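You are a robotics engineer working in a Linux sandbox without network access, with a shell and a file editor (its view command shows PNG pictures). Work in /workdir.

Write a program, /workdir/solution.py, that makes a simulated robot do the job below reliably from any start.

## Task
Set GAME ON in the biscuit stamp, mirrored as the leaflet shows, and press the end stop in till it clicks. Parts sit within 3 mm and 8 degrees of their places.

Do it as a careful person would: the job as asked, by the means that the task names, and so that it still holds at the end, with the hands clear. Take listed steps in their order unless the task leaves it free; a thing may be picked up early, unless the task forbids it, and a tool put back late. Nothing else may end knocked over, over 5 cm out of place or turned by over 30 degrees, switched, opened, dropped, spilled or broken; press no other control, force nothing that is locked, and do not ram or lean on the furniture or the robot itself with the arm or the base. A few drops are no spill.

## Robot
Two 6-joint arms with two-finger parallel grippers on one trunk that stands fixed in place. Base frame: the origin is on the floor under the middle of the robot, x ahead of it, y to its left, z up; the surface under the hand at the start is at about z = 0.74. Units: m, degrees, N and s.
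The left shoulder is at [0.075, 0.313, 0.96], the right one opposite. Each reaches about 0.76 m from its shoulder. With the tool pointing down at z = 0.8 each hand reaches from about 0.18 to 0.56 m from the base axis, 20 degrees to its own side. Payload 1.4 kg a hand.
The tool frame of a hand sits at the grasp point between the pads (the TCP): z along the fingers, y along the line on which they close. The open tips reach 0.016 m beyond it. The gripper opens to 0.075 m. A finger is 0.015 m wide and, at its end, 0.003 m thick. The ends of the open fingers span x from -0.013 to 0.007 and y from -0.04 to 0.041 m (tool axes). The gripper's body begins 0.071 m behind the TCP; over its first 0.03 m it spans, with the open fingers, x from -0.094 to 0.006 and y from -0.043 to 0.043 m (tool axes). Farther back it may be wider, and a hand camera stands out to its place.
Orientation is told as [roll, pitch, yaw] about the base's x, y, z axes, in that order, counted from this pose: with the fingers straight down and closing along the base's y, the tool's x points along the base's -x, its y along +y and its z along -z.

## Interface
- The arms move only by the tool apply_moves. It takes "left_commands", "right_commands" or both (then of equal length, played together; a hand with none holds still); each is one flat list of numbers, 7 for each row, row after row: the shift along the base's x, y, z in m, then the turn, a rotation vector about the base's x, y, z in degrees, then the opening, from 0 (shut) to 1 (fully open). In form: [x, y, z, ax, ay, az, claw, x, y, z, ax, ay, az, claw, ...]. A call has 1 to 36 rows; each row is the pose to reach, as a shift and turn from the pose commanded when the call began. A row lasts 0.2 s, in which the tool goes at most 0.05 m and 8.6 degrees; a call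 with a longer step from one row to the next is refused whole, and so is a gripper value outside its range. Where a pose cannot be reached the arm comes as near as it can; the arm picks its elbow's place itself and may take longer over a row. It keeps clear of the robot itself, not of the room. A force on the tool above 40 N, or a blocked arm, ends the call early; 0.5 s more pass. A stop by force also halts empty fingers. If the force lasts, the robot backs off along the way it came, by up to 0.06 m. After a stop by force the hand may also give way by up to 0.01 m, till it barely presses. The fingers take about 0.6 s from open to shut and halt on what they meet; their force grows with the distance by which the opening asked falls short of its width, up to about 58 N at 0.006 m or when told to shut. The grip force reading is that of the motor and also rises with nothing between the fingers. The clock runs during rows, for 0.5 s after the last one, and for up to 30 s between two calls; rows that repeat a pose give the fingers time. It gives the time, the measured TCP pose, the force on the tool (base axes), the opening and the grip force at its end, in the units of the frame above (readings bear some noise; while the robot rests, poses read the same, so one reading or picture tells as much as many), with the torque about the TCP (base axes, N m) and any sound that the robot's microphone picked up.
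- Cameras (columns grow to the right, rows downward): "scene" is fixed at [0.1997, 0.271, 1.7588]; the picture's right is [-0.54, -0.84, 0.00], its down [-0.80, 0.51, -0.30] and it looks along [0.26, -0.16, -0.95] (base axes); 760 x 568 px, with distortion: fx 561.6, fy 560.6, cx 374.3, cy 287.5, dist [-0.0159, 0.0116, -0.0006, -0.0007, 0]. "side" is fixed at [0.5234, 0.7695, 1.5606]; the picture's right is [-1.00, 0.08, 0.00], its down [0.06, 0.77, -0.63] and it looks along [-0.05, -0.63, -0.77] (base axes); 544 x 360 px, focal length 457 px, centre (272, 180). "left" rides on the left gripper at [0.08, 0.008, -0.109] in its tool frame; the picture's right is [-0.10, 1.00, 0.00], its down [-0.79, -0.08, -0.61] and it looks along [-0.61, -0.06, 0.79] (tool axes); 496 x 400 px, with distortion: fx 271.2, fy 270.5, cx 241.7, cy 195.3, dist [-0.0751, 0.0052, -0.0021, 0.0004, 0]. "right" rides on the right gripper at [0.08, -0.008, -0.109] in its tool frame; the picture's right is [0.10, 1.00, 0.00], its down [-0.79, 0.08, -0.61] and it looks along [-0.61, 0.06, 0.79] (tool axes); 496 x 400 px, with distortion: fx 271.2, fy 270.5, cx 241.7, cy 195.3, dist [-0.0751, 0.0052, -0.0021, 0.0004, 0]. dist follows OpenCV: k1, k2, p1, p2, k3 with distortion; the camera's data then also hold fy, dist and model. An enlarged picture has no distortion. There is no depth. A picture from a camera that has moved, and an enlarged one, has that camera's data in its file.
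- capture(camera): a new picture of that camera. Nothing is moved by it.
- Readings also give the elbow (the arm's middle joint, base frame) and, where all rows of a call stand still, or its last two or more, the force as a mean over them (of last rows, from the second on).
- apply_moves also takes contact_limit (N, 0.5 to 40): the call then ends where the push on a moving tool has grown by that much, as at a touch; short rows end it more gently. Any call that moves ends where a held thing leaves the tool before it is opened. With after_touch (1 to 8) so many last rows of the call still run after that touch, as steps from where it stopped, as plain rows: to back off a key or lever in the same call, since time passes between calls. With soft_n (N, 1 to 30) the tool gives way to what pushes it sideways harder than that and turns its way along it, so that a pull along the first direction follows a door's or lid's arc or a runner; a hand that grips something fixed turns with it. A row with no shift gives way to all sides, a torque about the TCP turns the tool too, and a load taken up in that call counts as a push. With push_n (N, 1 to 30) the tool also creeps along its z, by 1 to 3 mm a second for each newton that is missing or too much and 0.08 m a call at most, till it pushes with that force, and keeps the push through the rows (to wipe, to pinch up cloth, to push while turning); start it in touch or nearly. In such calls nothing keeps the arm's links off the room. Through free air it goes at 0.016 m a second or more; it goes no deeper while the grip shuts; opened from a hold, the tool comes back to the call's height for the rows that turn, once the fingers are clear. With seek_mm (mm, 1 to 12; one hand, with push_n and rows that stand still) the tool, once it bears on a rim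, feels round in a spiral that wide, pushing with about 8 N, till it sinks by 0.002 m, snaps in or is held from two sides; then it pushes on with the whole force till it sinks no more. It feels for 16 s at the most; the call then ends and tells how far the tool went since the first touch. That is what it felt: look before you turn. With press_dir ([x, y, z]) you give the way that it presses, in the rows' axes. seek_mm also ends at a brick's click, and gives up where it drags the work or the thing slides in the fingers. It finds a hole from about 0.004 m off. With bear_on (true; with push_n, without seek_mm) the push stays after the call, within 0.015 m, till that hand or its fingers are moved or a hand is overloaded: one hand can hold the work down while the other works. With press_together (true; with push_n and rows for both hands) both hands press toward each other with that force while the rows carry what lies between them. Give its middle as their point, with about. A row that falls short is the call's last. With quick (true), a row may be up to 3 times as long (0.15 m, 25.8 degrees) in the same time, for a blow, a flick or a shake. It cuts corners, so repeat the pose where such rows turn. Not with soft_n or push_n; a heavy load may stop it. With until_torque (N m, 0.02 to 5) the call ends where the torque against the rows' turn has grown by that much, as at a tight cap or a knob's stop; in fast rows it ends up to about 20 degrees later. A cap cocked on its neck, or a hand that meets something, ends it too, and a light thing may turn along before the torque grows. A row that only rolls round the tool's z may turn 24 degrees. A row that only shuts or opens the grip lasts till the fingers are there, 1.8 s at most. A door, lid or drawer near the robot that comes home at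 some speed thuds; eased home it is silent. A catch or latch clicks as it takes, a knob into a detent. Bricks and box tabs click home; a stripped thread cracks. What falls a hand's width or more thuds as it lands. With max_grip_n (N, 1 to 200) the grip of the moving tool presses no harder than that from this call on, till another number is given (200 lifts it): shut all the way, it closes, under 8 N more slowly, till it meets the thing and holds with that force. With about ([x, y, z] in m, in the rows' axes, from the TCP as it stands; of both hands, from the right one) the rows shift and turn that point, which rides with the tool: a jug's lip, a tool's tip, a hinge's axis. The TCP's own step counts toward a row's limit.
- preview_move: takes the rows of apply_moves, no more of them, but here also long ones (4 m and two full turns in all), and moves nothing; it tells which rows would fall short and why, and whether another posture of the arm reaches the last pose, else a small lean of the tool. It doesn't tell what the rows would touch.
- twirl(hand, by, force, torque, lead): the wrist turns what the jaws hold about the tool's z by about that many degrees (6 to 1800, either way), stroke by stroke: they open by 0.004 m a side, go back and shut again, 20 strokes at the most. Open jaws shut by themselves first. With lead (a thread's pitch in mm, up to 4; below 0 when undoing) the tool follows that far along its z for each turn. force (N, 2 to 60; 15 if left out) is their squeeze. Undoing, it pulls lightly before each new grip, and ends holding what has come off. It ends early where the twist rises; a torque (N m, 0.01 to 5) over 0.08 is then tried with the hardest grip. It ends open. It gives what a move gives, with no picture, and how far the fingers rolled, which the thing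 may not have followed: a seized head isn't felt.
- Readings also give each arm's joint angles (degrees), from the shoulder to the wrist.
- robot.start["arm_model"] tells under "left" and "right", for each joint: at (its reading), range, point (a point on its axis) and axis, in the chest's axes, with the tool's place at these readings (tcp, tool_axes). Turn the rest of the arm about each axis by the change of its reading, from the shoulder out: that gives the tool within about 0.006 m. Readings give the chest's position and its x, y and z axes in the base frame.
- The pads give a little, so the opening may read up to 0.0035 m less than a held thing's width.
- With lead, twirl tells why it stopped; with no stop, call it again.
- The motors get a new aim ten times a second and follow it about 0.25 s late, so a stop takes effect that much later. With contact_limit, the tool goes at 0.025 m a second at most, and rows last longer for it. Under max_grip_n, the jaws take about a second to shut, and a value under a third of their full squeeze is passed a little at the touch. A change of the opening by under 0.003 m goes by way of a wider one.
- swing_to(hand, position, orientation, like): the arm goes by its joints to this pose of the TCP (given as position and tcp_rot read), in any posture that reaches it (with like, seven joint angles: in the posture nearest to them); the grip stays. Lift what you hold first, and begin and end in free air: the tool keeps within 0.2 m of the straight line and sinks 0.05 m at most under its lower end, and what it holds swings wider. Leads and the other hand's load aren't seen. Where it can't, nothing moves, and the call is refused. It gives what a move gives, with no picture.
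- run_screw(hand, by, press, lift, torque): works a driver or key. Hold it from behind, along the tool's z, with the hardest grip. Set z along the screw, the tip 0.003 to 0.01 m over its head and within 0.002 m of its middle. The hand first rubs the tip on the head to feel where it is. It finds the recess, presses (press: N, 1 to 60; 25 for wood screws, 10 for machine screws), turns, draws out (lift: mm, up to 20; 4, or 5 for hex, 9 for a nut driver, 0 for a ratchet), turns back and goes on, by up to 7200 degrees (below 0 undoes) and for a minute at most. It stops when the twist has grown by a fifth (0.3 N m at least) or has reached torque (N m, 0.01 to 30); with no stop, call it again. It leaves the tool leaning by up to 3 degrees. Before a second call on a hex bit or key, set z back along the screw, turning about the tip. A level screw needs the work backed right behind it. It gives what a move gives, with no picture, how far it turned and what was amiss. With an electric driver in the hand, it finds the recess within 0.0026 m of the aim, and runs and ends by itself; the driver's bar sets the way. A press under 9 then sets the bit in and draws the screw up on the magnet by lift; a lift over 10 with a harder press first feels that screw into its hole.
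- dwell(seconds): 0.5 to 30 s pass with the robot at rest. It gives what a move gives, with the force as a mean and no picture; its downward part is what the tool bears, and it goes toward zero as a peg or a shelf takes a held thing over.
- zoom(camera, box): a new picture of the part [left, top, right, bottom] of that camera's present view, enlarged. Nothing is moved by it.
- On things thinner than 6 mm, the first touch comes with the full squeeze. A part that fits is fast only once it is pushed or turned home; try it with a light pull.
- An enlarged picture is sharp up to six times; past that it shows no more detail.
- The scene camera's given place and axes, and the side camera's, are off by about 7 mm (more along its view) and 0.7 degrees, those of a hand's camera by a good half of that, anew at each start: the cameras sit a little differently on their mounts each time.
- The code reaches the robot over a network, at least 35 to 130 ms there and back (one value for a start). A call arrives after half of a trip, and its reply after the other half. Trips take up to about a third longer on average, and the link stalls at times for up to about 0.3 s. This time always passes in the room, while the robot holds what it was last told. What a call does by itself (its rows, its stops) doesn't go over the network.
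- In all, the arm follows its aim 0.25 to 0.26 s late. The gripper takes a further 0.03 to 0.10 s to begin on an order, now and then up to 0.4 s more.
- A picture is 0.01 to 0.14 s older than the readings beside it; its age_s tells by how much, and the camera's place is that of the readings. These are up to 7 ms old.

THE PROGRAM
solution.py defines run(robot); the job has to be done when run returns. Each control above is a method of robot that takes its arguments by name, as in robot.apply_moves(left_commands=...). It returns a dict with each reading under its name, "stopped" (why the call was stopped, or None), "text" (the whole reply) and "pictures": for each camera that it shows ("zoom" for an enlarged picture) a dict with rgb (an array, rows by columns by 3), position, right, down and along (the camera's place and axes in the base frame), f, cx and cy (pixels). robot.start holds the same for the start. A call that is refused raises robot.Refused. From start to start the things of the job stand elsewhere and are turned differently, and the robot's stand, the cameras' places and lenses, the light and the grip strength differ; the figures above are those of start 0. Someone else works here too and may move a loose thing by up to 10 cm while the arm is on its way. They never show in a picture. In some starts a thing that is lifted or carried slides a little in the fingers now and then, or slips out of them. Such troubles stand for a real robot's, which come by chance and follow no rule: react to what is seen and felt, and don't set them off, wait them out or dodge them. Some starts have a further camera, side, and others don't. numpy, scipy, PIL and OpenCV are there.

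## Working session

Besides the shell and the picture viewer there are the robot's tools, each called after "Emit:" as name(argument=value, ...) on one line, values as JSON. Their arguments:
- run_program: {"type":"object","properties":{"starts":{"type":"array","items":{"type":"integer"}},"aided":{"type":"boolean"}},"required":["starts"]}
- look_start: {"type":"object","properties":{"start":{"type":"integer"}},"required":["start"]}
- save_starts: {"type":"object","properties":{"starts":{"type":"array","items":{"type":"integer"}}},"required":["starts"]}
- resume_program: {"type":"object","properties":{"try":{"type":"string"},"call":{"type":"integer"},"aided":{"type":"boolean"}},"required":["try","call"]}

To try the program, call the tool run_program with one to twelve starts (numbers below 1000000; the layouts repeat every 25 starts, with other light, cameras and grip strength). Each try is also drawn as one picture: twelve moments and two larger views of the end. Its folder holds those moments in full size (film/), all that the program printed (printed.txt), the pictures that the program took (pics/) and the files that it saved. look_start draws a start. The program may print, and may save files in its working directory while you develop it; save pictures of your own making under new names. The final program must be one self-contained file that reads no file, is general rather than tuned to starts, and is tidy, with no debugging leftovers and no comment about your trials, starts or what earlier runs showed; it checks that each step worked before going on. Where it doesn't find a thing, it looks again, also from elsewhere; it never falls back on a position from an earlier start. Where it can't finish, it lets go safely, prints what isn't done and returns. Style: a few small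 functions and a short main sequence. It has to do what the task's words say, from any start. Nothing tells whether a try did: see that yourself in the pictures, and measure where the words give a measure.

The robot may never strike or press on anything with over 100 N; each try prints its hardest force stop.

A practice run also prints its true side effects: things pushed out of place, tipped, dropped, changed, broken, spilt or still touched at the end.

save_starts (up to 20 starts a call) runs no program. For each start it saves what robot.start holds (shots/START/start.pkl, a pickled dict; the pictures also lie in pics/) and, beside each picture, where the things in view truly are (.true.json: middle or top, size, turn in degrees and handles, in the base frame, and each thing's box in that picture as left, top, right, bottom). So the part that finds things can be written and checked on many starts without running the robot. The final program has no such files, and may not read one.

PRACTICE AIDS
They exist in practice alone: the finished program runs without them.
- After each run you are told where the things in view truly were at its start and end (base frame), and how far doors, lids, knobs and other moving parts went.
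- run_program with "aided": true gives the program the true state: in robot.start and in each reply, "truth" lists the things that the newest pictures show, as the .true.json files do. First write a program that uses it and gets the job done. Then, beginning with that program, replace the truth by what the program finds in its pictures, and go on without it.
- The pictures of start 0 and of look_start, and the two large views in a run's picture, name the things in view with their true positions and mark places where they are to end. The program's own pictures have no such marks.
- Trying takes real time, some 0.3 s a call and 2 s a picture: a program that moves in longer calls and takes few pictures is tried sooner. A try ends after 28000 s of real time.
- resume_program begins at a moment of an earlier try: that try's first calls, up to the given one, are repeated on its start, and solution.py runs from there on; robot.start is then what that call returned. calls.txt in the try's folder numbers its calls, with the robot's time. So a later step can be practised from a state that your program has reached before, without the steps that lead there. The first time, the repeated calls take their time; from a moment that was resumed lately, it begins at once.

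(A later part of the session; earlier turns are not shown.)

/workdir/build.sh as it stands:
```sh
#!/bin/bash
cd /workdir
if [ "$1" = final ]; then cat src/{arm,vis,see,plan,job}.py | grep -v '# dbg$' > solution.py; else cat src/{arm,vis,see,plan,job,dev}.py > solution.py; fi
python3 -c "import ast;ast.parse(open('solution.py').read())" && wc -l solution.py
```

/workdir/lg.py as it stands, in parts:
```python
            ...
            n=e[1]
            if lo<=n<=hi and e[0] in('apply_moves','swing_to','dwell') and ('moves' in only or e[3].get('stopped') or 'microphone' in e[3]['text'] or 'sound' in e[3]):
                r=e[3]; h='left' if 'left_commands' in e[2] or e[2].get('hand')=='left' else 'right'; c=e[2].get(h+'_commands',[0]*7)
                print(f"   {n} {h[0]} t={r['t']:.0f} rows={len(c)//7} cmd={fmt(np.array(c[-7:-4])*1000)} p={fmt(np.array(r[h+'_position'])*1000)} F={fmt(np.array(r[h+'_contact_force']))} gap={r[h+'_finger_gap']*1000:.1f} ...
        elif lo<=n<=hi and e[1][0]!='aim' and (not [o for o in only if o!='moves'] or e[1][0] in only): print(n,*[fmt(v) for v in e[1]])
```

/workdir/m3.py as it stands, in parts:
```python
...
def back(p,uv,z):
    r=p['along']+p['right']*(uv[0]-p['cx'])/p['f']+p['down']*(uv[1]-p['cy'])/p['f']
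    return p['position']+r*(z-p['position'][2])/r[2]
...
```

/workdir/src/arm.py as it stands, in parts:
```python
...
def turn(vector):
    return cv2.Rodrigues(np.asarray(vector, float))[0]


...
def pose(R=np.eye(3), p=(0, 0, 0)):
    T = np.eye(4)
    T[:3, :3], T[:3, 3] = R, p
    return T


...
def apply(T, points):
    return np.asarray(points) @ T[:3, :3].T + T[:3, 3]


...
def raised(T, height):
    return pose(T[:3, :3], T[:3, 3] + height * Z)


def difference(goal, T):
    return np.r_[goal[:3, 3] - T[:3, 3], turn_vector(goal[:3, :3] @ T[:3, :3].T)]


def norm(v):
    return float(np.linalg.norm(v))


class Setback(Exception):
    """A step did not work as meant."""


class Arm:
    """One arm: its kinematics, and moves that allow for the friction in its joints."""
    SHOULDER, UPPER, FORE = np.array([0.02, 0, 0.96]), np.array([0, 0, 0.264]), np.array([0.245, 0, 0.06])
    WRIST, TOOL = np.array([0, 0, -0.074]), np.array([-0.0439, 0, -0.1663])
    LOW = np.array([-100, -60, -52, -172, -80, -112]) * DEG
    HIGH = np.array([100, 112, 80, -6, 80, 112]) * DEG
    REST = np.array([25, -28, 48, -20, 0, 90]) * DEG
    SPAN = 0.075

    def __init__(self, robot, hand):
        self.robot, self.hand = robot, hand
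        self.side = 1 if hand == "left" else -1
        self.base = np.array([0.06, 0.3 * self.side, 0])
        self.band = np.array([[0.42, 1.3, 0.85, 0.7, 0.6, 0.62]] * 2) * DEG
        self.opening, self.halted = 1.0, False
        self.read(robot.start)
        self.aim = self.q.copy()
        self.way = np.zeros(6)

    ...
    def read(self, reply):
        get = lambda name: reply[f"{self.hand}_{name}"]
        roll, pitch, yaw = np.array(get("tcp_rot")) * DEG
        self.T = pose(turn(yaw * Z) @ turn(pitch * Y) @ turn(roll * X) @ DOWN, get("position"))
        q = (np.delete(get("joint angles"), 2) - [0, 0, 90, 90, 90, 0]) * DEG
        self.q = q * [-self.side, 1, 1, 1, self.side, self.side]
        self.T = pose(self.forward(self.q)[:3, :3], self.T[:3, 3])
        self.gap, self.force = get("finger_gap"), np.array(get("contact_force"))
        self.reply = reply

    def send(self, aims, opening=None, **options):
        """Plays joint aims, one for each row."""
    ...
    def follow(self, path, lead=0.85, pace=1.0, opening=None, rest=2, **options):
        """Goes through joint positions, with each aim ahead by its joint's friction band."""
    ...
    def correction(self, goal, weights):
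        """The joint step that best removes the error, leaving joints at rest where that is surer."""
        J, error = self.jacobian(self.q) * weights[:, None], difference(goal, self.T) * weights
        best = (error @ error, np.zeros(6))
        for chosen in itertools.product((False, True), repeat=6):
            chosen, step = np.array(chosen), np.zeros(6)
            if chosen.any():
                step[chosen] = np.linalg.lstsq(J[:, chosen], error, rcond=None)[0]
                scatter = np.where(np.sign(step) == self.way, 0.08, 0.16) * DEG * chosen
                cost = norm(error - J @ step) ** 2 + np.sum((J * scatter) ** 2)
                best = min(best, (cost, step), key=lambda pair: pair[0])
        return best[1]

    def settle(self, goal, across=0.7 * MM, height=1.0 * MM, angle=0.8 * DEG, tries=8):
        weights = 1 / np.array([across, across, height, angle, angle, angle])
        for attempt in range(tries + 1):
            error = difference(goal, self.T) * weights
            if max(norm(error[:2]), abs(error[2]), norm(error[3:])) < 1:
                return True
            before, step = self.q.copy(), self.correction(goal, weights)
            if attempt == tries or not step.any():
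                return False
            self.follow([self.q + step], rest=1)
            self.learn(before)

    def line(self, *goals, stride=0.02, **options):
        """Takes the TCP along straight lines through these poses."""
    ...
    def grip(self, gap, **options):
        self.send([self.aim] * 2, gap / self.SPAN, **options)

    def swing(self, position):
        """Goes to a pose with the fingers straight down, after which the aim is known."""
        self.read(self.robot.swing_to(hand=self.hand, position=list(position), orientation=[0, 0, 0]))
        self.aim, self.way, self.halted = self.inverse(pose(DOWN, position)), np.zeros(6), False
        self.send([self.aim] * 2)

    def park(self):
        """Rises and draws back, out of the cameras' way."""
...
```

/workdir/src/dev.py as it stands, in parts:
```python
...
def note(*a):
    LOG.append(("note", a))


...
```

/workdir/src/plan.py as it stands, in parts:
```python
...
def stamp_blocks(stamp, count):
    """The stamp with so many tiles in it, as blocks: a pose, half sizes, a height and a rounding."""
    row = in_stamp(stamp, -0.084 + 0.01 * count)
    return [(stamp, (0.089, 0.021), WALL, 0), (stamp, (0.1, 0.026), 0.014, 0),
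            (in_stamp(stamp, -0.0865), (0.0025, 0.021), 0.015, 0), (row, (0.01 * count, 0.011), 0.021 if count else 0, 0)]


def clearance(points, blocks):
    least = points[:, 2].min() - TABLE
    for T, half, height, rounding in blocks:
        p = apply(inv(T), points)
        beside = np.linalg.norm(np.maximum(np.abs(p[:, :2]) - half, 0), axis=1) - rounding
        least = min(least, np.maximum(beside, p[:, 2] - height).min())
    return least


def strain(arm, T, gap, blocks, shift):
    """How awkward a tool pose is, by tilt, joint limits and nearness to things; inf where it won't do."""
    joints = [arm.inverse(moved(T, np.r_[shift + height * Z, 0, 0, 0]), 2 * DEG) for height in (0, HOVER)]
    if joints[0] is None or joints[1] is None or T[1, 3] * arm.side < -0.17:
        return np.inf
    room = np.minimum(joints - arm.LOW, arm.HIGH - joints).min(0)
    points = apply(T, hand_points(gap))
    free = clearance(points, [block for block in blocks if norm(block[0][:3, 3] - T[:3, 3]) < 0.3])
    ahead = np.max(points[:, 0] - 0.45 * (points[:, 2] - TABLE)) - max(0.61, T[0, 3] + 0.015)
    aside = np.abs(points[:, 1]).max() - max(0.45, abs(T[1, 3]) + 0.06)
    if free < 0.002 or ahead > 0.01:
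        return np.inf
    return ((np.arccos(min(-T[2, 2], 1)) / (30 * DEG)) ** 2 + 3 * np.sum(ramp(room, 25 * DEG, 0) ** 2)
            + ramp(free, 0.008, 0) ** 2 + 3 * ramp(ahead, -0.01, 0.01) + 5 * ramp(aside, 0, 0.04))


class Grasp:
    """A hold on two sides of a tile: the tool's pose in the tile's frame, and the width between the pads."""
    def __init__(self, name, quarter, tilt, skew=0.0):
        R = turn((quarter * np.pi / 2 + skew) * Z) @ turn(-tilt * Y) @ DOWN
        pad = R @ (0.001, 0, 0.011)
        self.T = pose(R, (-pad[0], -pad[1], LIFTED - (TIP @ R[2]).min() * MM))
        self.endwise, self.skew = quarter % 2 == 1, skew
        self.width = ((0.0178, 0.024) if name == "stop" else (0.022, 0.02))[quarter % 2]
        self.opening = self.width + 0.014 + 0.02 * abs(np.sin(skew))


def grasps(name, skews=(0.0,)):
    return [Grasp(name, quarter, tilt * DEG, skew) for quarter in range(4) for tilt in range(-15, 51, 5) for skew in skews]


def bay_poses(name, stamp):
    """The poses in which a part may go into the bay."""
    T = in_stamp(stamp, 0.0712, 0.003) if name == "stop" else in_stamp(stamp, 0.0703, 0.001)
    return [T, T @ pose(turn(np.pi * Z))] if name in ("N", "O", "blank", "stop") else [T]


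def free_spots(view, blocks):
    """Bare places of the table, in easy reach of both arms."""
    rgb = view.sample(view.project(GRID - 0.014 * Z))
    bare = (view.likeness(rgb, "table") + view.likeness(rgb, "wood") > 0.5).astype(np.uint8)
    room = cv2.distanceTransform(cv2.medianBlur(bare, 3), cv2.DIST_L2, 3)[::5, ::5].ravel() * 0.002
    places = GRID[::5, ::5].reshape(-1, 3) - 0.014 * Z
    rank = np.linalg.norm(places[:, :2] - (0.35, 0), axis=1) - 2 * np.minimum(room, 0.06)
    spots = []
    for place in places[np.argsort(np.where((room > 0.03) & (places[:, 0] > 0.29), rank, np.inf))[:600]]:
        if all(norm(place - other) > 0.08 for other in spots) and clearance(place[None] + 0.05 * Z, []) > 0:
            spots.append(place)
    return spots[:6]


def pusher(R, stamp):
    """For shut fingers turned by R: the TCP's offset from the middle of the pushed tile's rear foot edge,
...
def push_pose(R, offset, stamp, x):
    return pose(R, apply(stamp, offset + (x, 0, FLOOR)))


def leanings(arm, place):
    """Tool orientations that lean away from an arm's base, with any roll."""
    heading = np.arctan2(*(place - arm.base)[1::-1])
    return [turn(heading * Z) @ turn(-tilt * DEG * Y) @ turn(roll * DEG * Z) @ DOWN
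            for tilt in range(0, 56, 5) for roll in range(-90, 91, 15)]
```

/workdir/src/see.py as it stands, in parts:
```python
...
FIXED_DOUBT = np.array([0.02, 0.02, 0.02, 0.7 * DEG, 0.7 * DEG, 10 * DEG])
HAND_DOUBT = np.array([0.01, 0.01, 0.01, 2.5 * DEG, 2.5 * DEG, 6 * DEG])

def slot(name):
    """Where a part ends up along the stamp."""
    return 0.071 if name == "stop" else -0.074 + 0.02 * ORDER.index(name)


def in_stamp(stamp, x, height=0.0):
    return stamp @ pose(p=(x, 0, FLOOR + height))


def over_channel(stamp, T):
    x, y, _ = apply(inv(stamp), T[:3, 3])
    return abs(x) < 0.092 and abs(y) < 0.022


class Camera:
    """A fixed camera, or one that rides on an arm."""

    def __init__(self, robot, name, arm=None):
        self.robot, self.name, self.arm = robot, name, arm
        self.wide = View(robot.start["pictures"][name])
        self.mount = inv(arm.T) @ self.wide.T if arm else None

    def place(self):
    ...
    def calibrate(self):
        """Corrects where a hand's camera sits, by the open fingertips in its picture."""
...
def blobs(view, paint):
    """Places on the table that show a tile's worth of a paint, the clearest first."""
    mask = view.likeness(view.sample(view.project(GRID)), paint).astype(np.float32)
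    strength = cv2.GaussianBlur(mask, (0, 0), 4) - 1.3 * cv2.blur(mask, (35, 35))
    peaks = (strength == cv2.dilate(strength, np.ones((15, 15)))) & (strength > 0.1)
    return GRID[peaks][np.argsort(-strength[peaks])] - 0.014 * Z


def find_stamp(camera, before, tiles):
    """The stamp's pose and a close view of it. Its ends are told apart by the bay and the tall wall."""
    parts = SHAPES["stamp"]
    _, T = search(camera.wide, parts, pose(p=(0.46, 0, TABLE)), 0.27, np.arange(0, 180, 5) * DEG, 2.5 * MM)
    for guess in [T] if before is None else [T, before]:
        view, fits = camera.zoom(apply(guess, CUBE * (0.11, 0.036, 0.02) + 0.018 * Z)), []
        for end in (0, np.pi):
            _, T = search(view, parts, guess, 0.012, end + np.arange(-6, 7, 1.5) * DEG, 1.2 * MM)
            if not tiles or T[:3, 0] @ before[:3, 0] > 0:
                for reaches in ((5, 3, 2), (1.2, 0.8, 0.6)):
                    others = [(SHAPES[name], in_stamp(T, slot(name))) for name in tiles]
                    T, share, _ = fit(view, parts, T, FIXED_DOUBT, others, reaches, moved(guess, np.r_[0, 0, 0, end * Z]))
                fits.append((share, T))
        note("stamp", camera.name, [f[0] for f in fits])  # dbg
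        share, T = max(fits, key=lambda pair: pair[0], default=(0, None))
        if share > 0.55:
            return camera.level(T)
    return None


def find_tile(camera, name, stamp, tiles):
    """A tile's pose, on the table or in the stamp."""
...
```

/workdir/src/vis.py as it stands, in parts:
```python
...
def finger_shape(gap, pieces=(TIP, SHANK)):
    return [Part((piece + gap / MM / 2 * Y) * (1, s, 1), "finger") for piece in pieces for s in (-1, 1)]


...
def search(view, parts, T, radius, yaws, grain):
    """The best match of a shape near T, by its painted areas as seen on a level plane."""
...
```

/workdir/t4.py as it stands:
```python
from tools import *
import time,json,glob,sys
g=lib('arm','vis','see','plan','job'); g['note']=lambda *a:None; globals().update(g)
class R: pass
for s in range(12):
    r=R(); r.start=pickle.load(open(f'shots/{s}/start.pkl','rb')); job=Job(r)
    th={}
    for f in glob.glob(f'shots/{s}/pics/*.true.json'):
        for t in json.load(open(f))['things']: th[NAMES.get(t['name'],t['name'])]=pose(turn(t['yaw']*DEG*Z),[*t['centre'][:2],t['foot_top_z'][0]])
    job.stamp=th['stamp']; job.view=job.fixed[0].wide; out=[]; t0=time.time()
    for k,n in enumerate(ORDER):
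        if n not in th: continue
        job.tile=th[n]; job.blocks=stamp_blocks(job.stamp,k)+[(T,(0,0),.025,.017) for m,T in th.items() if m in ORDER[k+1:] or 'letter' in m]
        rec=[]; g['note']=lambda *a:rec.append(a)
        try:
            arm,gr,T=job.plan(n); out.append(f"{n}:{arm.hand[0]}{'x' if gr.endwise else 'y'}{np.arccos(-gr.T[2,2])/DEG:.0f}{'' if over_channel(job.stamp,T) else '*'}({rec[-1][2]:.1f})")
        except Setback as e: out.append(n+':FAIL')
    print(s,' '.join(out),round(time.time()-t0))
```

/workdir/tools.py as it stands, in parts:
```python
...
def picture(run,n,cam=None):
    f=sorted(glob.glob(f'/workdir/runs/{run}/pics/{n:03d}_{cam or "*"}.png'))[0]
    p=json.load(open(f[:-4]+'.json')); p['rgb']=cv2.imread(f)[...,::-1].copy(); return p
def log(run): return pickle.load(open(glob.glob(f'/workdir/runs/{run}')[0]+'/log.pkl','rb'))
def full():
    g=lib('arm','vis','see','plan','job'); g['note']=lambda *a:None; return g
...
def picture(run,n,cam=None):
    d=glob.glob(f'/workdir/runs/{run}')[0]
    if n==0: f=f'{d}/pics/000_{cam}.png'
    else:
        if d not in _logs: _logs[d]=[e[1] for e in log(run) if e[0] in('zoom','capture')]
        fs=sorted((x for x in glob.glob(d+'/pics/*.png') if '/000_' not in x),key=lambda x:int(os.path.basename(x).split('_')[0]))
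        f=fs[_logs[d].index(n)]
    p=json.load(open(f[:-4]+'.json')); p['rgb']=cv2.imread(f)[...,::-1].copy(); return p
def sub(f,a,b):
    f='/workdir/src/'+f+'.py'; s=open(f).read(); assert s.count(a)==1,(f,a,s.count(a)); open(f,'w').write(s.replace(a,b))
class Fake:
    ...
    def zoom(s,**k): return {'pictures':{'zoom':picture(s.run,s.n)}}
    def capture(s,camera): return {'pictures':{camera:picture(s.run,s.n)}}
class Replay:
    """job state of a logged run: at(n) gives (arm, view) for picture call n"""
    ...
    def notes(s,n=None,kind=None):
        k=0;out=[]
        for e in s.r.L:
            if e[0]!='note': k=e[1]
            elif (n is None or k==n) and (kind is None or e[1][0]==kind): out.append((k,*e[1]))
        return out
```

```bash
cd /workdir
cat > src/job.py <<'E'


# ---------------------------------------------------------------- the job

class Job:
    def __init__(self, robot):
        self.arms = [Arm(robot, hand) for hand in ("left", "right")]
        self.eyes = {arm: Camera(robot, arm.hand, arm) for arm in self.arms}
        self.fixed = [Camera(robot, name) for name in ("scene", "side") if name in robot.start["pictures"]]
        self.stamp = self.tile = self.view = self.holder = self.grasp = None
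        self.done, self.blocks, self.shifts = [], [], []

    def prepare(self):
        for arm in self.arms:
            for x, y in ((0.32, 0.2), (0.36, 0.26), (0.34, 0.12), (0.3, 0.3)):
                arm.swing((x, y * arm.side, 0.87))
                if self.eyes[arm].calibrate():
                    break
            else:
                raise Setback(f"the {arm.hand} fingertips were not seen")
            arm.park()

    # ------------------------------------------------------------ the table as a whole

    def shift(self, arm, T):
        """How far an arm's own measure of a place lies from the fixed camera's."""
        known = [(round(norm(place - T[:3, 3]), 2) + (who is not arm), shift)
                 for who, place, shift, sure in reversed(self.shifts) if sure or norm(place - T[:3, 3]) < 0.004]
        return min(known, key=first, default=(0, np.zeros(3)))[1]

    def expected(self, arm, T):
        return pose(T[:3, :3], T[:3, 3] + self.shift(arm, T))

    def confirm(self, arm, T, seen):
        """Compares what a hand's camera sees with what the fixed camera showed."""
        shift = seen[:3, 3] - T[:3, 3]
        sure = norm(shift - self.shift(arm, T)) < 0.025
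        self.shifts.append((arm, T[:3, 3], shift, sure))
        if not sure:
            raise Setback("something may have been moved")

    def survey(self, name):
        """Finds the stamp, the part in work and what lies around, with the arms drawn back."""
        for arm in self.arms:
            arm.park()
        for camera in self.fixed:
            camera.capture()
            stamp = find_stamp(camera, self.stamp, self.done)
            if stamp is not None:
                tile = pose() if self.holder else find_tile(camera, name, stamp, self.done)
                if tile is not None:
                    break
        else:
            raise Setback("it or the stamp was not found")
        self.stamp, self.tile, self.view = stamp, tile, camera.wide
        self.blocks = stamp_blocks(stamp, len(self.done)) + loose_blocks(camera.wide, stamp, tile)
        note("survey", name, stamp, tile, self.blocks)  # dbg

    def strain(self, arm, T, gap):
        return strain(arm, T, gap, self.blocks, self.shift(arm, T))

    def best_bay(self, arm, name, grasp):
        if grasp.skew or grasp.misses > 1 or grasp.endwise and name == "stop":
            return np.inf, None
        return min(((self.strain(arm, T @ grasp.T, grasp.width + 0.008) + 0.3 * grasp.endwise, T)
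                    for T in bay_poses(name, self.stamp)), key=first)

    def plan(self, name):
        """The arm, the grasp and where to take the part: to the bay, or to a spot where it is gripped anew."""
        def ranked(cost, skews=(0,)):
            options = [(cost(arm, grasp), arm, grasp) for arm in self.arms for grasp in grasps(name, skews)]
            return sorted((option for option in options if option[0] < np.inf), key=first)

        def holding(arm, grasp, T):
            return self.strain(arm, T @ grasp.T, grasp.opening) + abs(grasp.skew) / (10 * DEG)

        starts = [(0, self.holder, self.grasp)] if self.holder else ranked(lambda *way: holding(*way, self.tile))
        if not starts or starts[0][0] > 6:
            starts = ranked(lambda *way: holding(*way, self.tile), (-45, -30, -15, 0, 15, 30))
        ends = ranked(lambda arm, grasp: self.best_bay(arm, name, grasp)[0])
        best = (np.inf,)
        for cost, arm, grasp in starts:
            more, T = self.best_bay(arm, name, grasp)
            best = min(best, (cost + more, arm, grasp, T), key=first)
        if starts and ends and best[0] > starts[0][0] + ends[0][0] + 2:
            for spot, yaw in itertools.product(free_spots(self.view), np.arange(0, 360, 20) * DEG):
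                T = pose(turn(yaw * Z), spot)
                onward = 2 + min(cost + holding(arm, grasp, T) for cost, arm, grasp in ends[:8])
                for cost, arm, grasp in starts[:8] if onward + starts[0][0] < best[0] else ():
                    best = min(best, (cost + onward + holding(arm, grasp, T), arm, grasp, T), key=first)
        if best[0] == np.inf:
            raise Setback("no way was found to take it to the bay")
        note("plan", name, best[0], best[1].hand, best[2].T, best[2].skew, best[3], over_channel(self.stamp, best[3]))  # dbg
        return best[1:]

    # ------------------------------------------------------------ looking from a hand

    def in_the_way(self, arm, name=None):
        """What hides things from a hand's camera."""
        return [(finger_shape(arm.gap), arm.T)] + ([(SHAPES[name], arm.T @ inv(self.grasp.T))] if name else [])

    def see_tile(self, arm, name, T, radius):
        view = self.eyes[arm].zoom(apply(T, CUBE * (radius + 0.02, radius + 0.02, 0.014) + 0.01 * Z))
        _, T = search(view, SHAPES[name], T, radius, np.arange(-12, 13, 4) * DEG * (radius > 0.02), 0.7 * MM)
        others = self.in_the_way(arm)
        T, share, _ = fit(view, SHAPES[name], T, FIRST_DOUBT if radius > 0.02 else NEXT_DOUBT, others, (5, 3, 2, 1.2, 0.8, 0.6))
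        note("see_tile", name, share, T, inv(arm.T) @ T)  # dbg
        if share < 0.5:
            raise Setback("it is not where it was seen")
        return T

    def stamp_view(self, arm, stamp, x, radius):
        around = CUBE * (0.05 + radius, 0.03 + radius, 0.012) + (min(x, 0.055), 0, 0.025)
        return self.eyes[arm].zoom(np.vstack([apply(stamp, around), apply(arm.T, CUBE * 0.018 + 0.025 * Z)]))

    def see_stamp(self, arm, view, T, radius, name, x=None):
        """The stamp's pose, with a part in the hand or at x in the channel. A first look searches within radius."""
        if radius:
            _, T = search(view, SHAPES["stamp"], T, radius, np.arange(-8, 9, 2) * DEG, 1.5 * MM)
        prior, tiles = T, {other: slot(other) for other in self.done} | ({} if x is None else {name: x})
        for reaches in ((8, 6, 4, 3), (2, 1.2, 0.8, 0.6)):
            others = [(SHAPES[other], in_stamp(T, at)) for other, at in tiles.items()]
            others += self.in_the_way(arm, name if x is None else None)
            T, share, _ = fit(view, SHAPES["stamp"], T, FIRST_DOUBT if radius else NEXT_DOUBT, others, reaches, prior)
        note("see_stamp", share, T)  # dbg
        if share < 0.55:
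            raise Setback("the stamp is not where it was seen")
        return T

    def see_held(self, arm, view, name, behind=()):
        """Measures how the part sits in the fingers."""
        axes = np.kron(np.eye(2), arm.T[:3, :3])
        doubt = axes @ np.diag(np.square([0.003, 0.0007, 0.002, 1 * DEG, 4 * DEG, 1 * DEG])) @ axes.T
        others = self.in_the_way(arm) + list(behind)
        T, share, _ = fit(view, SHAPES[name], arm.T @ inv(self.grasp.T), doubt, others, (5, 4, 3, 2, 1.2, 0.8, 0.6))
        note("see_held", name, share, inv(arm.T) @ T)  # dbg
        if share < 0.45:
            raise Setback("it has moved in the fingers")
        self.grasp.T = inv(T) @ arm.T

    # ------------------------------------------------------------ the steps

    def pick(self, arm, name, grasp):
        T = self.expected(arm, self.tile)
        arm.line(raised(T @ grasp.T, HOVER), stride=0.03, opening=grasp.opening / arm.SPAN)
        T = self.see_tile(arm, name, T, 0.04)
        self.confirm(arm, self.tile, T)
        arm.line(raised(T @ grasp.T, 0.02))
        for _ in range(3):
            T = self.see_tile(arm, name, T, 0.01)
            miss = difference(T @ grasp.T, arm.T)
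            if norm(miss[:2]) < 0.003 and norm(miss[3:]) < 3 * DEG:
                break
            arm.settle(raised(T @ grasp.T, 0.017), 1.5 * MM, 3 * MM, 1.5 * DEG, tries=3)
        arm.settle(raised(T @ grasp.T, 0.008), 2 * MM, 2 * MM, 2 * DEG, tries=2)
        arm.settle(T @ grasp.T, 2 * MM, 1.2 * MM, 2 * DEG, tries=5)
        at = inv(T) @ arm.T
        note("closing", inv(at), inv(grasp.T))  # dbg
        arm.grip(0, max_grip_n=15)
        note("gap", arm.gap / MM, grasp.width / MM)  # dbg
        if not -0.002 < arm.gap - grasp.width < (0.013 if grasp.skew else 0.0006):
            raise Setback("it was not gripped squarely")
        across = grasp.T[:3, 1]
        grasp.T[:3, 3] = at[:3, 3] - across * (across @ at[:3, 3])
        self.holder, self.grasp = arm, grasp
        arm.line(raised(arm.T, HOVER), stride=0.015)

    def let_go(self, arm):
        arm.grip(arm.gap + 0.009)
        self.holder = None
        arm.line(raised(arm.T, HOVER), stride=0.015)

    def set_down(self, arm, T):
        T = self.expected(arm, T) @ self.grasp.T
        arm.line(raised(T, HOVER))
        arm.line(raised(T, 0.012))
        arm.line(raised(T, -0.001), stride=0.003)
        self.let_go(arm)

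    def insert(self, arm, name, target):
        """Lowers the held part into the bay, steering it by the hand's camera."""
        bay, stamp = inv(self.stamp) @ target, self.expected(arm, target) @ inv(target) @ self.stamp
        goal = lambda height: stamp @ raised(bay, height) @ self.grasp.T

        def look(radius=0.0):
            view = self.stamp_view(arm, stamp, 0.07, radius)
            seen = self.see_stamp(arm, view, stamp, radius, name)
            self.see_held(arm, view, name, [(SHAPES["stamp"], seen)])
            miss = difference(inv(seen) @ arm.T @ inv(self.grasp.T), bay)
            note("miss", miss / ([MM] * 3 + [DEG] * 3))  # dbg
            return seen, miss

        self.grasp.misses += 1
        arm.line(goal(0.048))
        stamp, miss = look(0.035)
        self.confirm(arm, target, stamp @ bay)
        for _ in range(3):
            if self.strain(arm, target @ self.grasp.T, arm.gap + 0.008) == np.inf:
                break
            arm.line(goal(0.019))
            for _ in range(5):
                stamp, miss = look()
                if np.all(np.abs(miss[:3]) < (0.0015, 0.0012, 0.0125)) and norm(miss[3:]) < 3 * DEG:
                    break
                arm.settle(goal(0.0105), 0.9 * MM, 1.5 * MM, 1.5 * DEG, tries=4)
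            for height in (0.006, 0.003, 0):
                arm.settle(goal(height), 1 * MM, 1.2 * MM, 2 * DEG, tries=2)
            stamp, miss = look()
            if np.all(np.abs(miss[:3]) < (0.004, 0.0018, 0.003)) and norm(miss[3:]) < 9 * DEG:
                return self.let_go(arm)
        self.grasp.misses += 1
        raise Setback("it did not go into the bay")

    def slide(self, name):
        """Pushes a tile along the channel to its place, with the shut fingertips."""
        begin, end = apply(inv(self.stamp), self.tile[:3, 3])[0], slot(name)
        options = []
        for arm in self.arms:
            for R in leanings(arm, in_stamp(self.stamp, (begin + end) / 2)[:3, 3]):
                offset, slope = pusher(R, self.stamp)
                cost = sum(self.strain(arm, push_pose(R, offset, self.stamp, x), 0) for x in (begin + 0.014, end + 0.008))
                options.append((cost + 2 * (slope / (25 * DEG)) ** 2, arm, R))
        cost, arm, R = min(options, key=first)
        note("slide", name, cost, arm.hand, R, begin, pusher(R, self.stamp)[1] / DEG)  # dbg
        if cost == np.inf:
            raise Setback("no way was found to slide it")
        goal = lambda x, height=0.0: raised(push_pose(R, pusher(R, stamp)[0], stamp, x + 0.01), height)
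        look = lambda x: self.see_stamp(arm, self.stamp_view(arm, stamp, x, 0), stamp, 0, name, x)
        stamp = self.come_over(arm, name, begin, push_pose(R, pusher(R, self.stamp)[0], self.stamp, begin + 0.015))
        arm.line(goal(begin + 0.005, 0.018))
        stamp = look(begin)
        arm.settle(goal(begin + 0.005, 0.014), 1.5 * MM, 3 * MM, 2 * DEG, tries=3)
        arm.settle(goal(begin + 0.005, 0.007), 2 * MM, 2 * MM, 2 * DEG, tries=2)
        arm.settle(goal(begin + 0.005), 2 * MM, 1.2 * MM, 2 * DEG, tries=4)
        for x in np.linspace(begin, end + 0.006, int((begin - end) / 0.035) + 2)[1:]:
            arm.line(goal(x), stride=0.005)
            note("pushed", difference(arm.T, goal(x)) / ([MM] * 3 + [DEG] * 3), arm.force)  # dbg
            stamp = look(min(x, begin))
        arm.line(goal(end - 0.001), stride=0.004)
        for _ in range(3):
            if difference(goal(end), arm.T)[:3] @ stamp[:3, 0] > -0.3 * MM:
                break
            arm.settle(goal(end - 0.001), 0.6 * MM, 2 * MM, 3 * DEG, tries=1)
        note("pushed home", difference(arm.T, goal(end))[:3] @ stamp[:3, :3] / MM, arm.force)  # dbg
        arm.line(goal(end + 0.005), goal(end + 0.005, HOVER), stride=0.01)

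    def come_over(self, arm, name, x, T):
        """Brings the shut fingers high over a pose at the stamp, and gives the stamp as seen from there."""
        place = in_stamp(self.stamp, x)
        shift = pose(p=self.shift(arm, place))
        arm.line(raised(shift @ T, 0.045), stride=0.03, opening=0)
        stamp = self.see_stamp(arm, self.stamp_view(arm, shift @ self.stamp, x, 0.035), shift @ self.stamp, 0.035, name, x)
        self.confirm(arm, place, in_stamp(stamp, x))
        return stamp

    def press(self, name):
        """Presses the end stop down with the shut fingertips, till it clicks."""
        x = slot(name)
        cost, arm, R = min(((self.strain(arm, press_pose(R, self.stamp), 0) + abs(R[2, 1]), arm, R)
                            for arm in self.arms for R in leanings(arm, self.tile[:3, 3])), key=first)
        note("press", cost, arm.hand, R)  # dbg
        if cost == np.inf:
            raise Setback("no way was found to press it")
        stamp = self.come_over(arm, name, x, press_pose(R, self.stamp))
        arm.line(raised(press_pose(R, stamp), 0.015))
        for height in (0.007, 0.004):
            stamp = self.see_stamp(arm, self.stamp_view(arm, stamp, x, 0), stamp, 0, name, x)
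            arm.settle(raised(press_pose(R, stamp), height), 1.5 * MM, 1.5 * MM, 2 * DEG, tries=3)
        for force in (5, 10, 18, 28):
            if not self.clicked():
                arm.press(force)
        if not self.clicked():
            raise Setback("it did not click")

    def clicked(self):
        return any(arm.heard & {"snap", "click"} for arm in self.arms)

    def advance(self, name):
        """Looks how a part stands and takes the next step with it. Tells whether it is home."""
        self.survey(name)
        off = difference(inv(self.stamp) @ self.tile, in_stamp(pose(), slot(name)))
        note("off", name, off / ([MM] * 3 + [DEG] * 3))  # dbg
        if self.holder or not in_channel(name, self.stamp, self.tile):
            arm, grasp, target = self.plan(name)
            if not self.holder:
                self.pick(arm, name, grasp)
            arm.heard.clear()
            self.insert(arm, name, target) if over_channel(self.stamp, target) else self.set_down(arm, target)
        elif name == "stop" and not self.clicked():
            self.press(name)
        elif name != "stop" and off[0] > 0.0015:
            self.slide(name)
        else:
            return True
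        return False

    def recover(self):
        """After a setback, opens a hand that has lost or missed its part."""
        if self.holder and self.holder.gap < 0.012:
            self.holder = None
        for arm in self.arms:
            if arm is not self.holder and arm.opening == 0 and arm.gap > 0.005:
                arm.grip(arm.gap + 0.01)

    def set_part(self, name):
        for _ in range(14):
            try:
                if self.advance(name):
                    self.done.append(name)
                    return True
            except Setback as setback:
                print(f"{name}: {setback}")
                note("SETBACK", name, str(setback))  # dbg
                self.recover()
        return False


def run(robot):
    job = Job(robot)
    job.prepare()
    for name in ORDER:
        if not job.set_part(name):
            print("Not done:", ", ".join(ORDER[len(job.done):]))
            break
E
python3 - <<'E'
from tools import *
sub('arm','''def norm(v):
    return float(np.linalg.norm(v))
''','''def norm(v):
    return float(np.linalg.norm(v))


def first(option):
    return option[0]
''')
sub('arm','key=lambda pair: pair[0])','key=first)')
sub('see','key=lambda pair: pair[0],','key=first,')
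sub('arm','self.opening, self.halted = 1.0, False','self.opening, self.halted, self.heard = 1.0, False, set()')
sub('arm','''        self.reply = reply
''','''        self.heard |= set(re.findall(r"\\w+", str(reply.get("heard", ""))))
        self.reply = reply
''')
sub('arm','''    def swing(self''','''    def press(self, force):
        """Bears straight down from where the tool stands."""
        self.send([self.aim] * 10, push_n=force, press_dir=[0, 0, -1])
        self.aim, self.way, self.halted = self.q.copy(), np.zeros(6), True

    def swing(self''')
sub('arm','''scatter = np.where(np.sign(step) == self.way, 0.08, 0.16) * DEG * chosen''','''scatter = np.where(np.sign(step) == self.way, 1, 1.7) * self.SCATTER * chosen''')
sub('arm','''    SPAN = 0.075
''','''    SCATTER = np.array([0.08, 0.12, 0.2, 0.12, 0.1, 0.12]) * DEG
    SPAN = 0.075
''')
sub('arm','''self.follow([self.q + step], rest=1)''','''self.follow([self.q + step])''')
sub('see','''HAND_DOUBT = np.array([0.01, 0.01, 0.01, 2.5 * DEG, 2.5 * DEG, 6 * DEG])''','''FIRST_DOUBT = np.array([0.01, 0.01, 0.01, 2.5 * DEG, 2.5 * DEG, 6 * DEG])
NEXT_DOUBT = np.array([0.004, 0.004, 0.004, 1 * DEG, 1 * DEG, 2 * DEG])
SYMMETRIC = ("N", "O", "blank", "stop")''')
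sub('see','''class Camera:''','''def in_channel(name, stamp, T):
    """Whether a part stands on the channel's floor, the right way round."""
    at = inv(stamp) @ T
    along = abs(at[0, 0]) if name in SYMMETRIC else at[0, 0]
    return abs(at[0, 3]) < 0.077 and abs(at[1, 3]) < 0.002 and along > 0.985 and at[2, 2] > 0.985


class Camera:''')
sub('see','''                for reaches in ((5, 3, 2), (1.2, 0.8, 0.6)):''','''                for reaches in ((6, 4, 3), (2, 1.2, 0.8, 0.6)):''')
sub('plan','''if name in ("N", "O", "blank", "stop") else''','''if name in SYMMETRIC else''')
sub('plan','''        self.endwise, self.skew = quarter % 2 == 1, skew
''','''        self.endwise, self.skew, self.misses = quarter % 2 == 1, skew, 0
''')
sub('plan','''def grasps(name, skews=(0.0,)):
    return [Grasp(name, quarter, tilt * DEG, skew) for quarter in range(4) for tilt in range(-15, 51, 5) for skew in skews]
''','''def grasps(name, skews):
    return [Grasp(name, quarter, tilt * DEG, skew * DEG)
            for quarter in range(4) for tilt in range(-15, 51, 5) for skew in skews]
''')
sub('plan','def free_spots(view, blocks):','def free_spots(view):')
sub('plan',''' and clearance(place[None] + 0.05 * Z, []) > 0:''',':')
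sub('plan','''def clearance(points''','''def loose_blocks(view, stamp, tile):
    """The other tiles on the table, as round blocks."""
    places = [place for paint in (*ORDER, "teal", "wood") for place in blobs(view, paint)[:3]]
    return [(pose(p=place), (0, 0), 0.025, 0.017) for place in places
            if norm(place[:2] - tile[:2, 3]) > 0.02 and np.any(np.abs(apply(inv(stamp), place)[:2]) > (0.115, 0.042))]


def clearance(points''')
sub('plan','''def leanings(''','''def press_pose(R, stamp):
    """The pose in which shut fingers turned by R touch the middle of the end stop."""
    tips = np.vstack([TIP, TIP * (1, -1, 1)]) * MM @ R.T
    lowest = tips[tips[:, 2] < tips[:, 2].min() + 1 * MM]
    return pose(R, in_stamp(stamp, slot("stop"), 0.02)[:3, 3] - lowest.mean(0))


def leanings(''')
sub('plan','''    if free < 0.002 or''','''    if free < 0.0015 or''')
E
./build.sh; python3 t4.py; sed -i "s/ or 'microphone' in e\[3\]\['text'\] or 'sound' in e\[3\]/ or 'heard' in e[3]/; s/r.get('sound','')/r.get('heard','')/" lg.py
```

```text
1089 solution.py
0 N:lx30(2.9) O:lx30(2.9) blank:ly50(9.3) E:lx30(2.9) M:ly25*(6.4) A:lx30(2.9) G:lx5*(5.1) stop:ry40(4.1) 8
1 N:ry10(0.8) O:ly0(0.3) blank:lx30(4.3) E:ry25(2.3) M:ly0(0.3) A:ry10(0.7) G:ly10(0.5) stop:rx40*(6.6) 5
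2 N:lx20(1.8) O:lx35(3.3) blank:ly20(1.3) E:lx15*(3.4) M:ly30*(6.4) A:lx25(2.1) G:ly15(0.9) stop:ry0*(2.7) 7
3 N:rx40(6.0) O:lx0*(2.8) blank:ry25(2.0) E:ry35(3.0) M:rx15(1.1) A:ry0*(2.8) G:ly0*(2.8) stop:ry15(0.7) 7
4 N:rx15(1.4) O:ry0(0.4) blank:ly0*(2.4) E:rx30(3.1) M:lx0*(2.4) A:rx5(0.7) G:ly0*(2.4) stop:ry5(0.5) 8
5 N:ry25(2.1) O:ly15(0.9) blank:lx15(2.6) E:lx50*(14.8) M:ly40(4.0) A:rx10(0.8) G:ly15(0.9) stop:ry25(2.0) 5
6 N:ly35(3.2) O:ly20(1.2) blank:ly20(1.2) E:rx0*(2.4) M:ly15(1.2) A:ry30(2.3) G:ry25(1.7) stop:ry15(0.7) 5
7 N:ly25(1.9) O:ly25(1.9) blank:lx30(4.1) E:ry15*(4.0) M:ly20(3.7) A:rx0*(3.2) G:ly25(1.9) stop:ry25(1.5) 6
8 N:ly10(0.5) O:ly20(4.1) blank:ly25(1.7) E:rx15(1.3) M:ly5(3.3) A:ry35(3.4) G:lx35(3.7) stop:ly15(0.8) 3
9 N:rx30(2.9) O:lx30(3.0) blank:ly30(2.6) E:lx30(3.0) M:lx30(3.6) A:ry35(3.9) G:lx20(1.5) stop:ly20(1.3) 2
10 N:ry0(0.3) O:ly30(2.5) blank:lx15(2.4) E:ry5(0.4) M:ly30(2.8) A:ry10(0.5) G:lx0(0.6) stop:ry0(0.5) 3
11 N:rx25(2.9) O:ly10(0.9) blank:ly10(0.5) E:ry0(0.3) M:ry0(0.3) A:rx35*(5.1) G:ly0*(2.3) stop:ry15(0.7) 7
```

Emit:
run_program(starts=[25,26,30,32], aided=true)

```text
start 25: the program ran to its end; ended at 975 s after 380 calls; force stops 0; side effects: none; picture: runs/010_start25/film.png
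truly, at the start (base frame, m): biscuit stamp middle [0.551, 0.072, 0.756], turned -96.0 degrees; purple letter tile middle [0.36, 0.064, 0.75], turned -64.0 degrees; blue letter tile middle [0.377, 0.3, 0.75], turned -41.0 degrees; blank tile middle [0.618, 0.424, 0.749], turned 49.0 degrees; green letter tile middle [0.448, 0.109, 0.75], turned -111.0 degrees; pink letter tile middle [0.58, 0.226, 0.754], turned 119.0 degrees; orange letter tile middle [0.463, -0.028, 0.75], turned -179.0 degrees; red letter tile middle [0.369, 0.372, 0.75], turned -130.0 degrees; end stop middle [0.41, -0.108, 0.749], turned 172.0 degrees; brown letter tile middle [0.521, -0.23, 0.754], turned -96.0 degrees; cream tile tray middle [0.554, -0.178, 0.745], turned -88.0 degrees
truly, at the end (base frame, m): biscuit stamp middle [0.493, 0.095, 0.756], turned -104.0 degrees; purple letter tile middle [0.51, 0.165, 0.768], turned -104.0 degrees; blue letter tile middle [0.505, 0.144, 0.768], turned -103.0 degrees; blank tile middle [0.476, 0.03, 0.767], turned 78.0 degrees; green letter tile middle [0.448, 0.109, 0.75], turned -111.0 degrees; pink letter tile middle [0.579, 0.228, 0.754], turned 118.0 degrees; orange letter tile middle [0.463, -0.028, 0.75], turned -179.0 degrees; red letter tile middle [0.369, 0.372, 0.75], turned -130.0 degrees; end stop middle [0.41, -0.108, 0.749], turned 172.0 degrees; cream tile tray middle [0.554, -0.178, 0.745], turned -88.0 degrees; brown letter tile middle [0.521, -0.23, 0.754], turned -96.0 degrees; teal letter tile middle [0.568, 0.293, 0.754], turned -91.0 degrees; grey tile tray middle [0.568, 0.293, 0.745], turned -91.0 degrees; stamp leaflet middle [0.813, 0.077, 0.873], turned -81.0 degrees
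blank: it has moved in the fingers
blank: the stamp is not where it was seen
blank: it is not where it was seen
blank: the stamp is not where it was seen
blank: it was not gripped squarely
blank: it is not where it was seen
blank: it is not where it was seen
blank: it is not where it was seen
blank: it is not where it was seen
blank: it is not where it was seen
blank: it is not where it was seen
blank: it is not where it was seen
Not done: blank, E, M, A, G, stop

start 26: the program ran to its end; ended at 791 s after 321 calls; force stops 0; side effects: none; picture: runs/010_start26/film.png
truly, at the start (base frame, m): biscuit stamp middle [0.408, 0.091, 0.756], turned -180.0 degrees; purple letter tile middle [0.547, -0.309, 0.75], turned 43.0 degrees; blue letter tile middle [0.451, 0.232, 0.75], turned 161.0 degrees; blank tile middle [0.617, 0.29, 0.753], turned 133.0 degrees; green letter tile middle [0.544, -0.056, 0.75], turned -107.0 degrees; pink letter tile middle [0.353, 0.157, 0.75], turned 152.0 degrees; orange letter tile middle [0.415, -0.181, 0.75], turned -68.0 degrees; red letter tile middle [0.528, 0.226, 0.754], turned 156.0 degrees; end stop middle [0.671, -0.304, 0.749], turned -84.0 degrees; brown letter tile middle [0.519, -0.22, 0.754], turned -98.0 degrees; cream tile tray middle [0.555, -0.17, 0.745], turned -90.0 degrees; teal letter tile middle [0.555, 0.3, 0.754], turned -90.0 degrees; grey tile tray middle [0.555, 0.3, 0.745], turned -90.0 degrees
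truly, at the end (base frame, m): biscuit stamp middle [0.355, 0.091, 0.756], turned -179.0 degrees; purple letter tile middle [0.428, 0.092, 0.768], turned 2.0 degrees; blue letter tile middle [0.408, 0.092, 0.768], turned -178.0 degrees; blank tile middle [0.285, 0.089, 0.767], turned 2.0 degrees; green letter tile middle [0.544, -0.056, 0.75], turned -107.0 degrees; pink letter tile middle [0.353, 0.157, 0.75], turned 152.0 degrees; orange letter tile middle [0.415, -0.181, 0.75], turned -68.0 degrees; red letter tile middle [0.528, 0.226, 0.754], turned 156.0 degrees; end stop middle [0.671, -0.304, 0.749], turned -84.0 degrees; brown letter tile middle [0.519, -0.22, 0.754], turned -98.0 degrees; teal letter tile middle [0.555, 0.3, 0.754], turned -90.0 degrees; grey tile tray middle [0.555, 0.3, 0.745], turned -90.0 degrees; cream tile tray middle [0.555, -0.17, 0.745], turned -90.0 degrees
N: the stamp is not where it was seen
N: the stamp is not where it was seen
blank: it did not go into the bay
blank: it did not go into the bay
blank: no way was found to take it to the bay
blank: no way was found to take it to the bay
blank: no way was found to take it to the bay
blank: no way was found to take it to the bay
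blank: it or the stamp was not found
blank: no way was found to take it to the bay
blank: no way was found to take it to the bay
blank: no way was found to take it to the bay
blank: no way was found to take it to the bay
Not done: blank, E, M, A, G, stop

start 30: the program ran to its end; ended at 1490 s after 563 calls; force stops 0; side effects: none; picture: runs/010_start30/film.png
truly, at the start (base frame, m): biscuit stamp middle [0.48, -0.058, 0.756], turned 177.0 degrees; purple letter tile middle [0.592, -0.293, 0.754], turned 142.0 degrees; blue letter tile middle [0.334, 0.238, 0.75], turned -4.0 degrees; blank tile middle [0.574, 0.237, 0.753], turned -95.0 degrees; green letter tile middle [0.659, 0.012, 0.75], turned -155.0 degrees; pink letter tile middle [0.599, 0.04, 0.75], turned -176.0 degrees; orange letter tile middle [0.535, -0.265, 0.754], turned 51.0 degrees; red letter tile middle [0.452, 0.309, 0.75], turned 159.0 degrees; end stop middle [0.613, -0.242, 0.753], turned -166.0 degrees; brown letter tile middle [0.521, -0.329, 0.754], turned -90.0 degrees; cream tile tray middle [0.551, -0.275, 0.745], turned -82.0 degrees; teal letter tile middle [0.555, 0.2, 0.754], turned -90.0 degrees; grey tile tray middle [0.555, 0.2, 0.745], turned -90.0 degrees
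truly, at the end (base frame, m): biscuit stamp middle [0.499, -0.064, 0.756], turned 177.0 degrees; purple letter tile middle [0.572, -0.067, 0.768], turned 177.0 degrees; blue letter tile middle [0.552, -0.066, 0.768], turned -3.0 degrees; blank tile middle [0.532, -0.065, 0.767], turned 177.0 degrees; green letter tile middle [0.512, -0.065, 0.768], turned 177.0 degrees; pink letter tile middle [0.492, -0.064, 0.768], turned 177.0 degrees; orange letter tile middle [0.44, -0.062, 0.768], turned -3.0 degrees; red letter tile middle [0.452, 0.309, 0.75], turned 159.0 degrees; end stop middle [0.613, -0.242, 0.753], turned -166.0 degrees; brown letter tile middle [0.521, -0.329, 0.754], turned -90.0 degrees; cream tile tray middle [0.551, -0.275, 0.745], turned -82.0 degrees; teal letter tile middle [0.555, 0.2, 0.754], turned -90.0 degrees; grey tile tray middle [0.555, 0.2, 0.745], turned -90.0 degrees
blank: it has moved in the fingers
A: it has moved in the fingers
A: it has moved in the fingers
A: it or the stamp was not found
A: it or the stamp was not found
A: it or the stamp was not found
A: it or the stamp was not found
A: it or the stamp was not found
A: it or the stamp was not found
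A: it or the stamp was not found
Not done: A, G, stop

start 32: the program ran to its end; ended at 1017 s after 382 calls; force stops 0; side effects: none; picture: runs/010_start32/film.png
truly, at the start (base frame, m): biscuit stamp middle [0.556, -0.006, 0.756], turned -172.0 degrees; purple letter tile middle [0.525, 0.178, 0.75], turned -22.0 degrees; blue letter tile middle [0.393, 0.246, 0.75], turned -158.0 degrees; blank tile middle [0.623, 0.152, 0.749], turned -114.0 degrees; green letter tile middle [0.564, -0.299, 0.75], turned -3.0 degrees; pink letter tile middle [0.416, 0.363, 0.75], turned 149.0 degrees; orange letter tile middle [0.422, -0.082, 0.75], turned -1.0 degrees; red letter tile middle [0.438, 0.287, 0.75], turned 169.0 degrees; end stop middle [0.564, -0.105, 0.753], turned -133.0 degrees; brown letter tile middle [0.519, -0.22, 0.754], turned -98.0 degrees; cream tile tray middle [0.555, -0.17, 0.745], turned -90.0 degrees
truly, at the end (base frame, m): biscuit stamp middle [0.555, 0.002, 0.756], turned -176.0 degrees; purple letter tile middle [0.628, 0.007, 0.768], turned 4.0 degrees; blue letter tile middle [0.608, 0.005, 0.768], turned -176.0 degrees; blank tile middle [0.486, -0.002, 0.767], turned -176.0 degrees; green letter tile middle [0.564, -0.299, 0.75], turned -3.0 degrees; pink letter tile middle [0.416, 0.363, 0.75], turned 149.0 degrees; orange letter tile middle [0.422, -0.082, 0.75], turned -1.0 degrees; red letter tile middle [0.438, 0.287, 0.75], turned 169.0 degrees; end stop middle [0.564, -0.105, 0.753], turned -133.0 degrees; cream tile tray middle [0.555, -0.17, 0.745], turned -90.0 degrees; brown letter tile middle [0.519, -0.22, 0.754], turned -98.0 degrees; teal letter tile middle [0.557, 0.31, 0.754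], turned -90.0 degrees; grey tile tray middle [0.557, 0.31, 0.745], turned -90.0 degrees; stamp leaflet middle [0.813, 0.003, 0.873], turned -94.0 degrees
blank: it is not where it was seen
blank: it is not where it was seen
blank: it is not where it was seen
blank: it is not where it was seen
blank: it is not where it was seen
blank: it is not where it was seen
blank: it is not where it was seen
blank: it is not where it was seen
blank: it is not where it was seen
blank: it is not where it was seen
blank: it is not where it was seen
blank: it is not where it was seen
blank: it is not where it was seen
Not done: blank, E, M, A, G, stop
```

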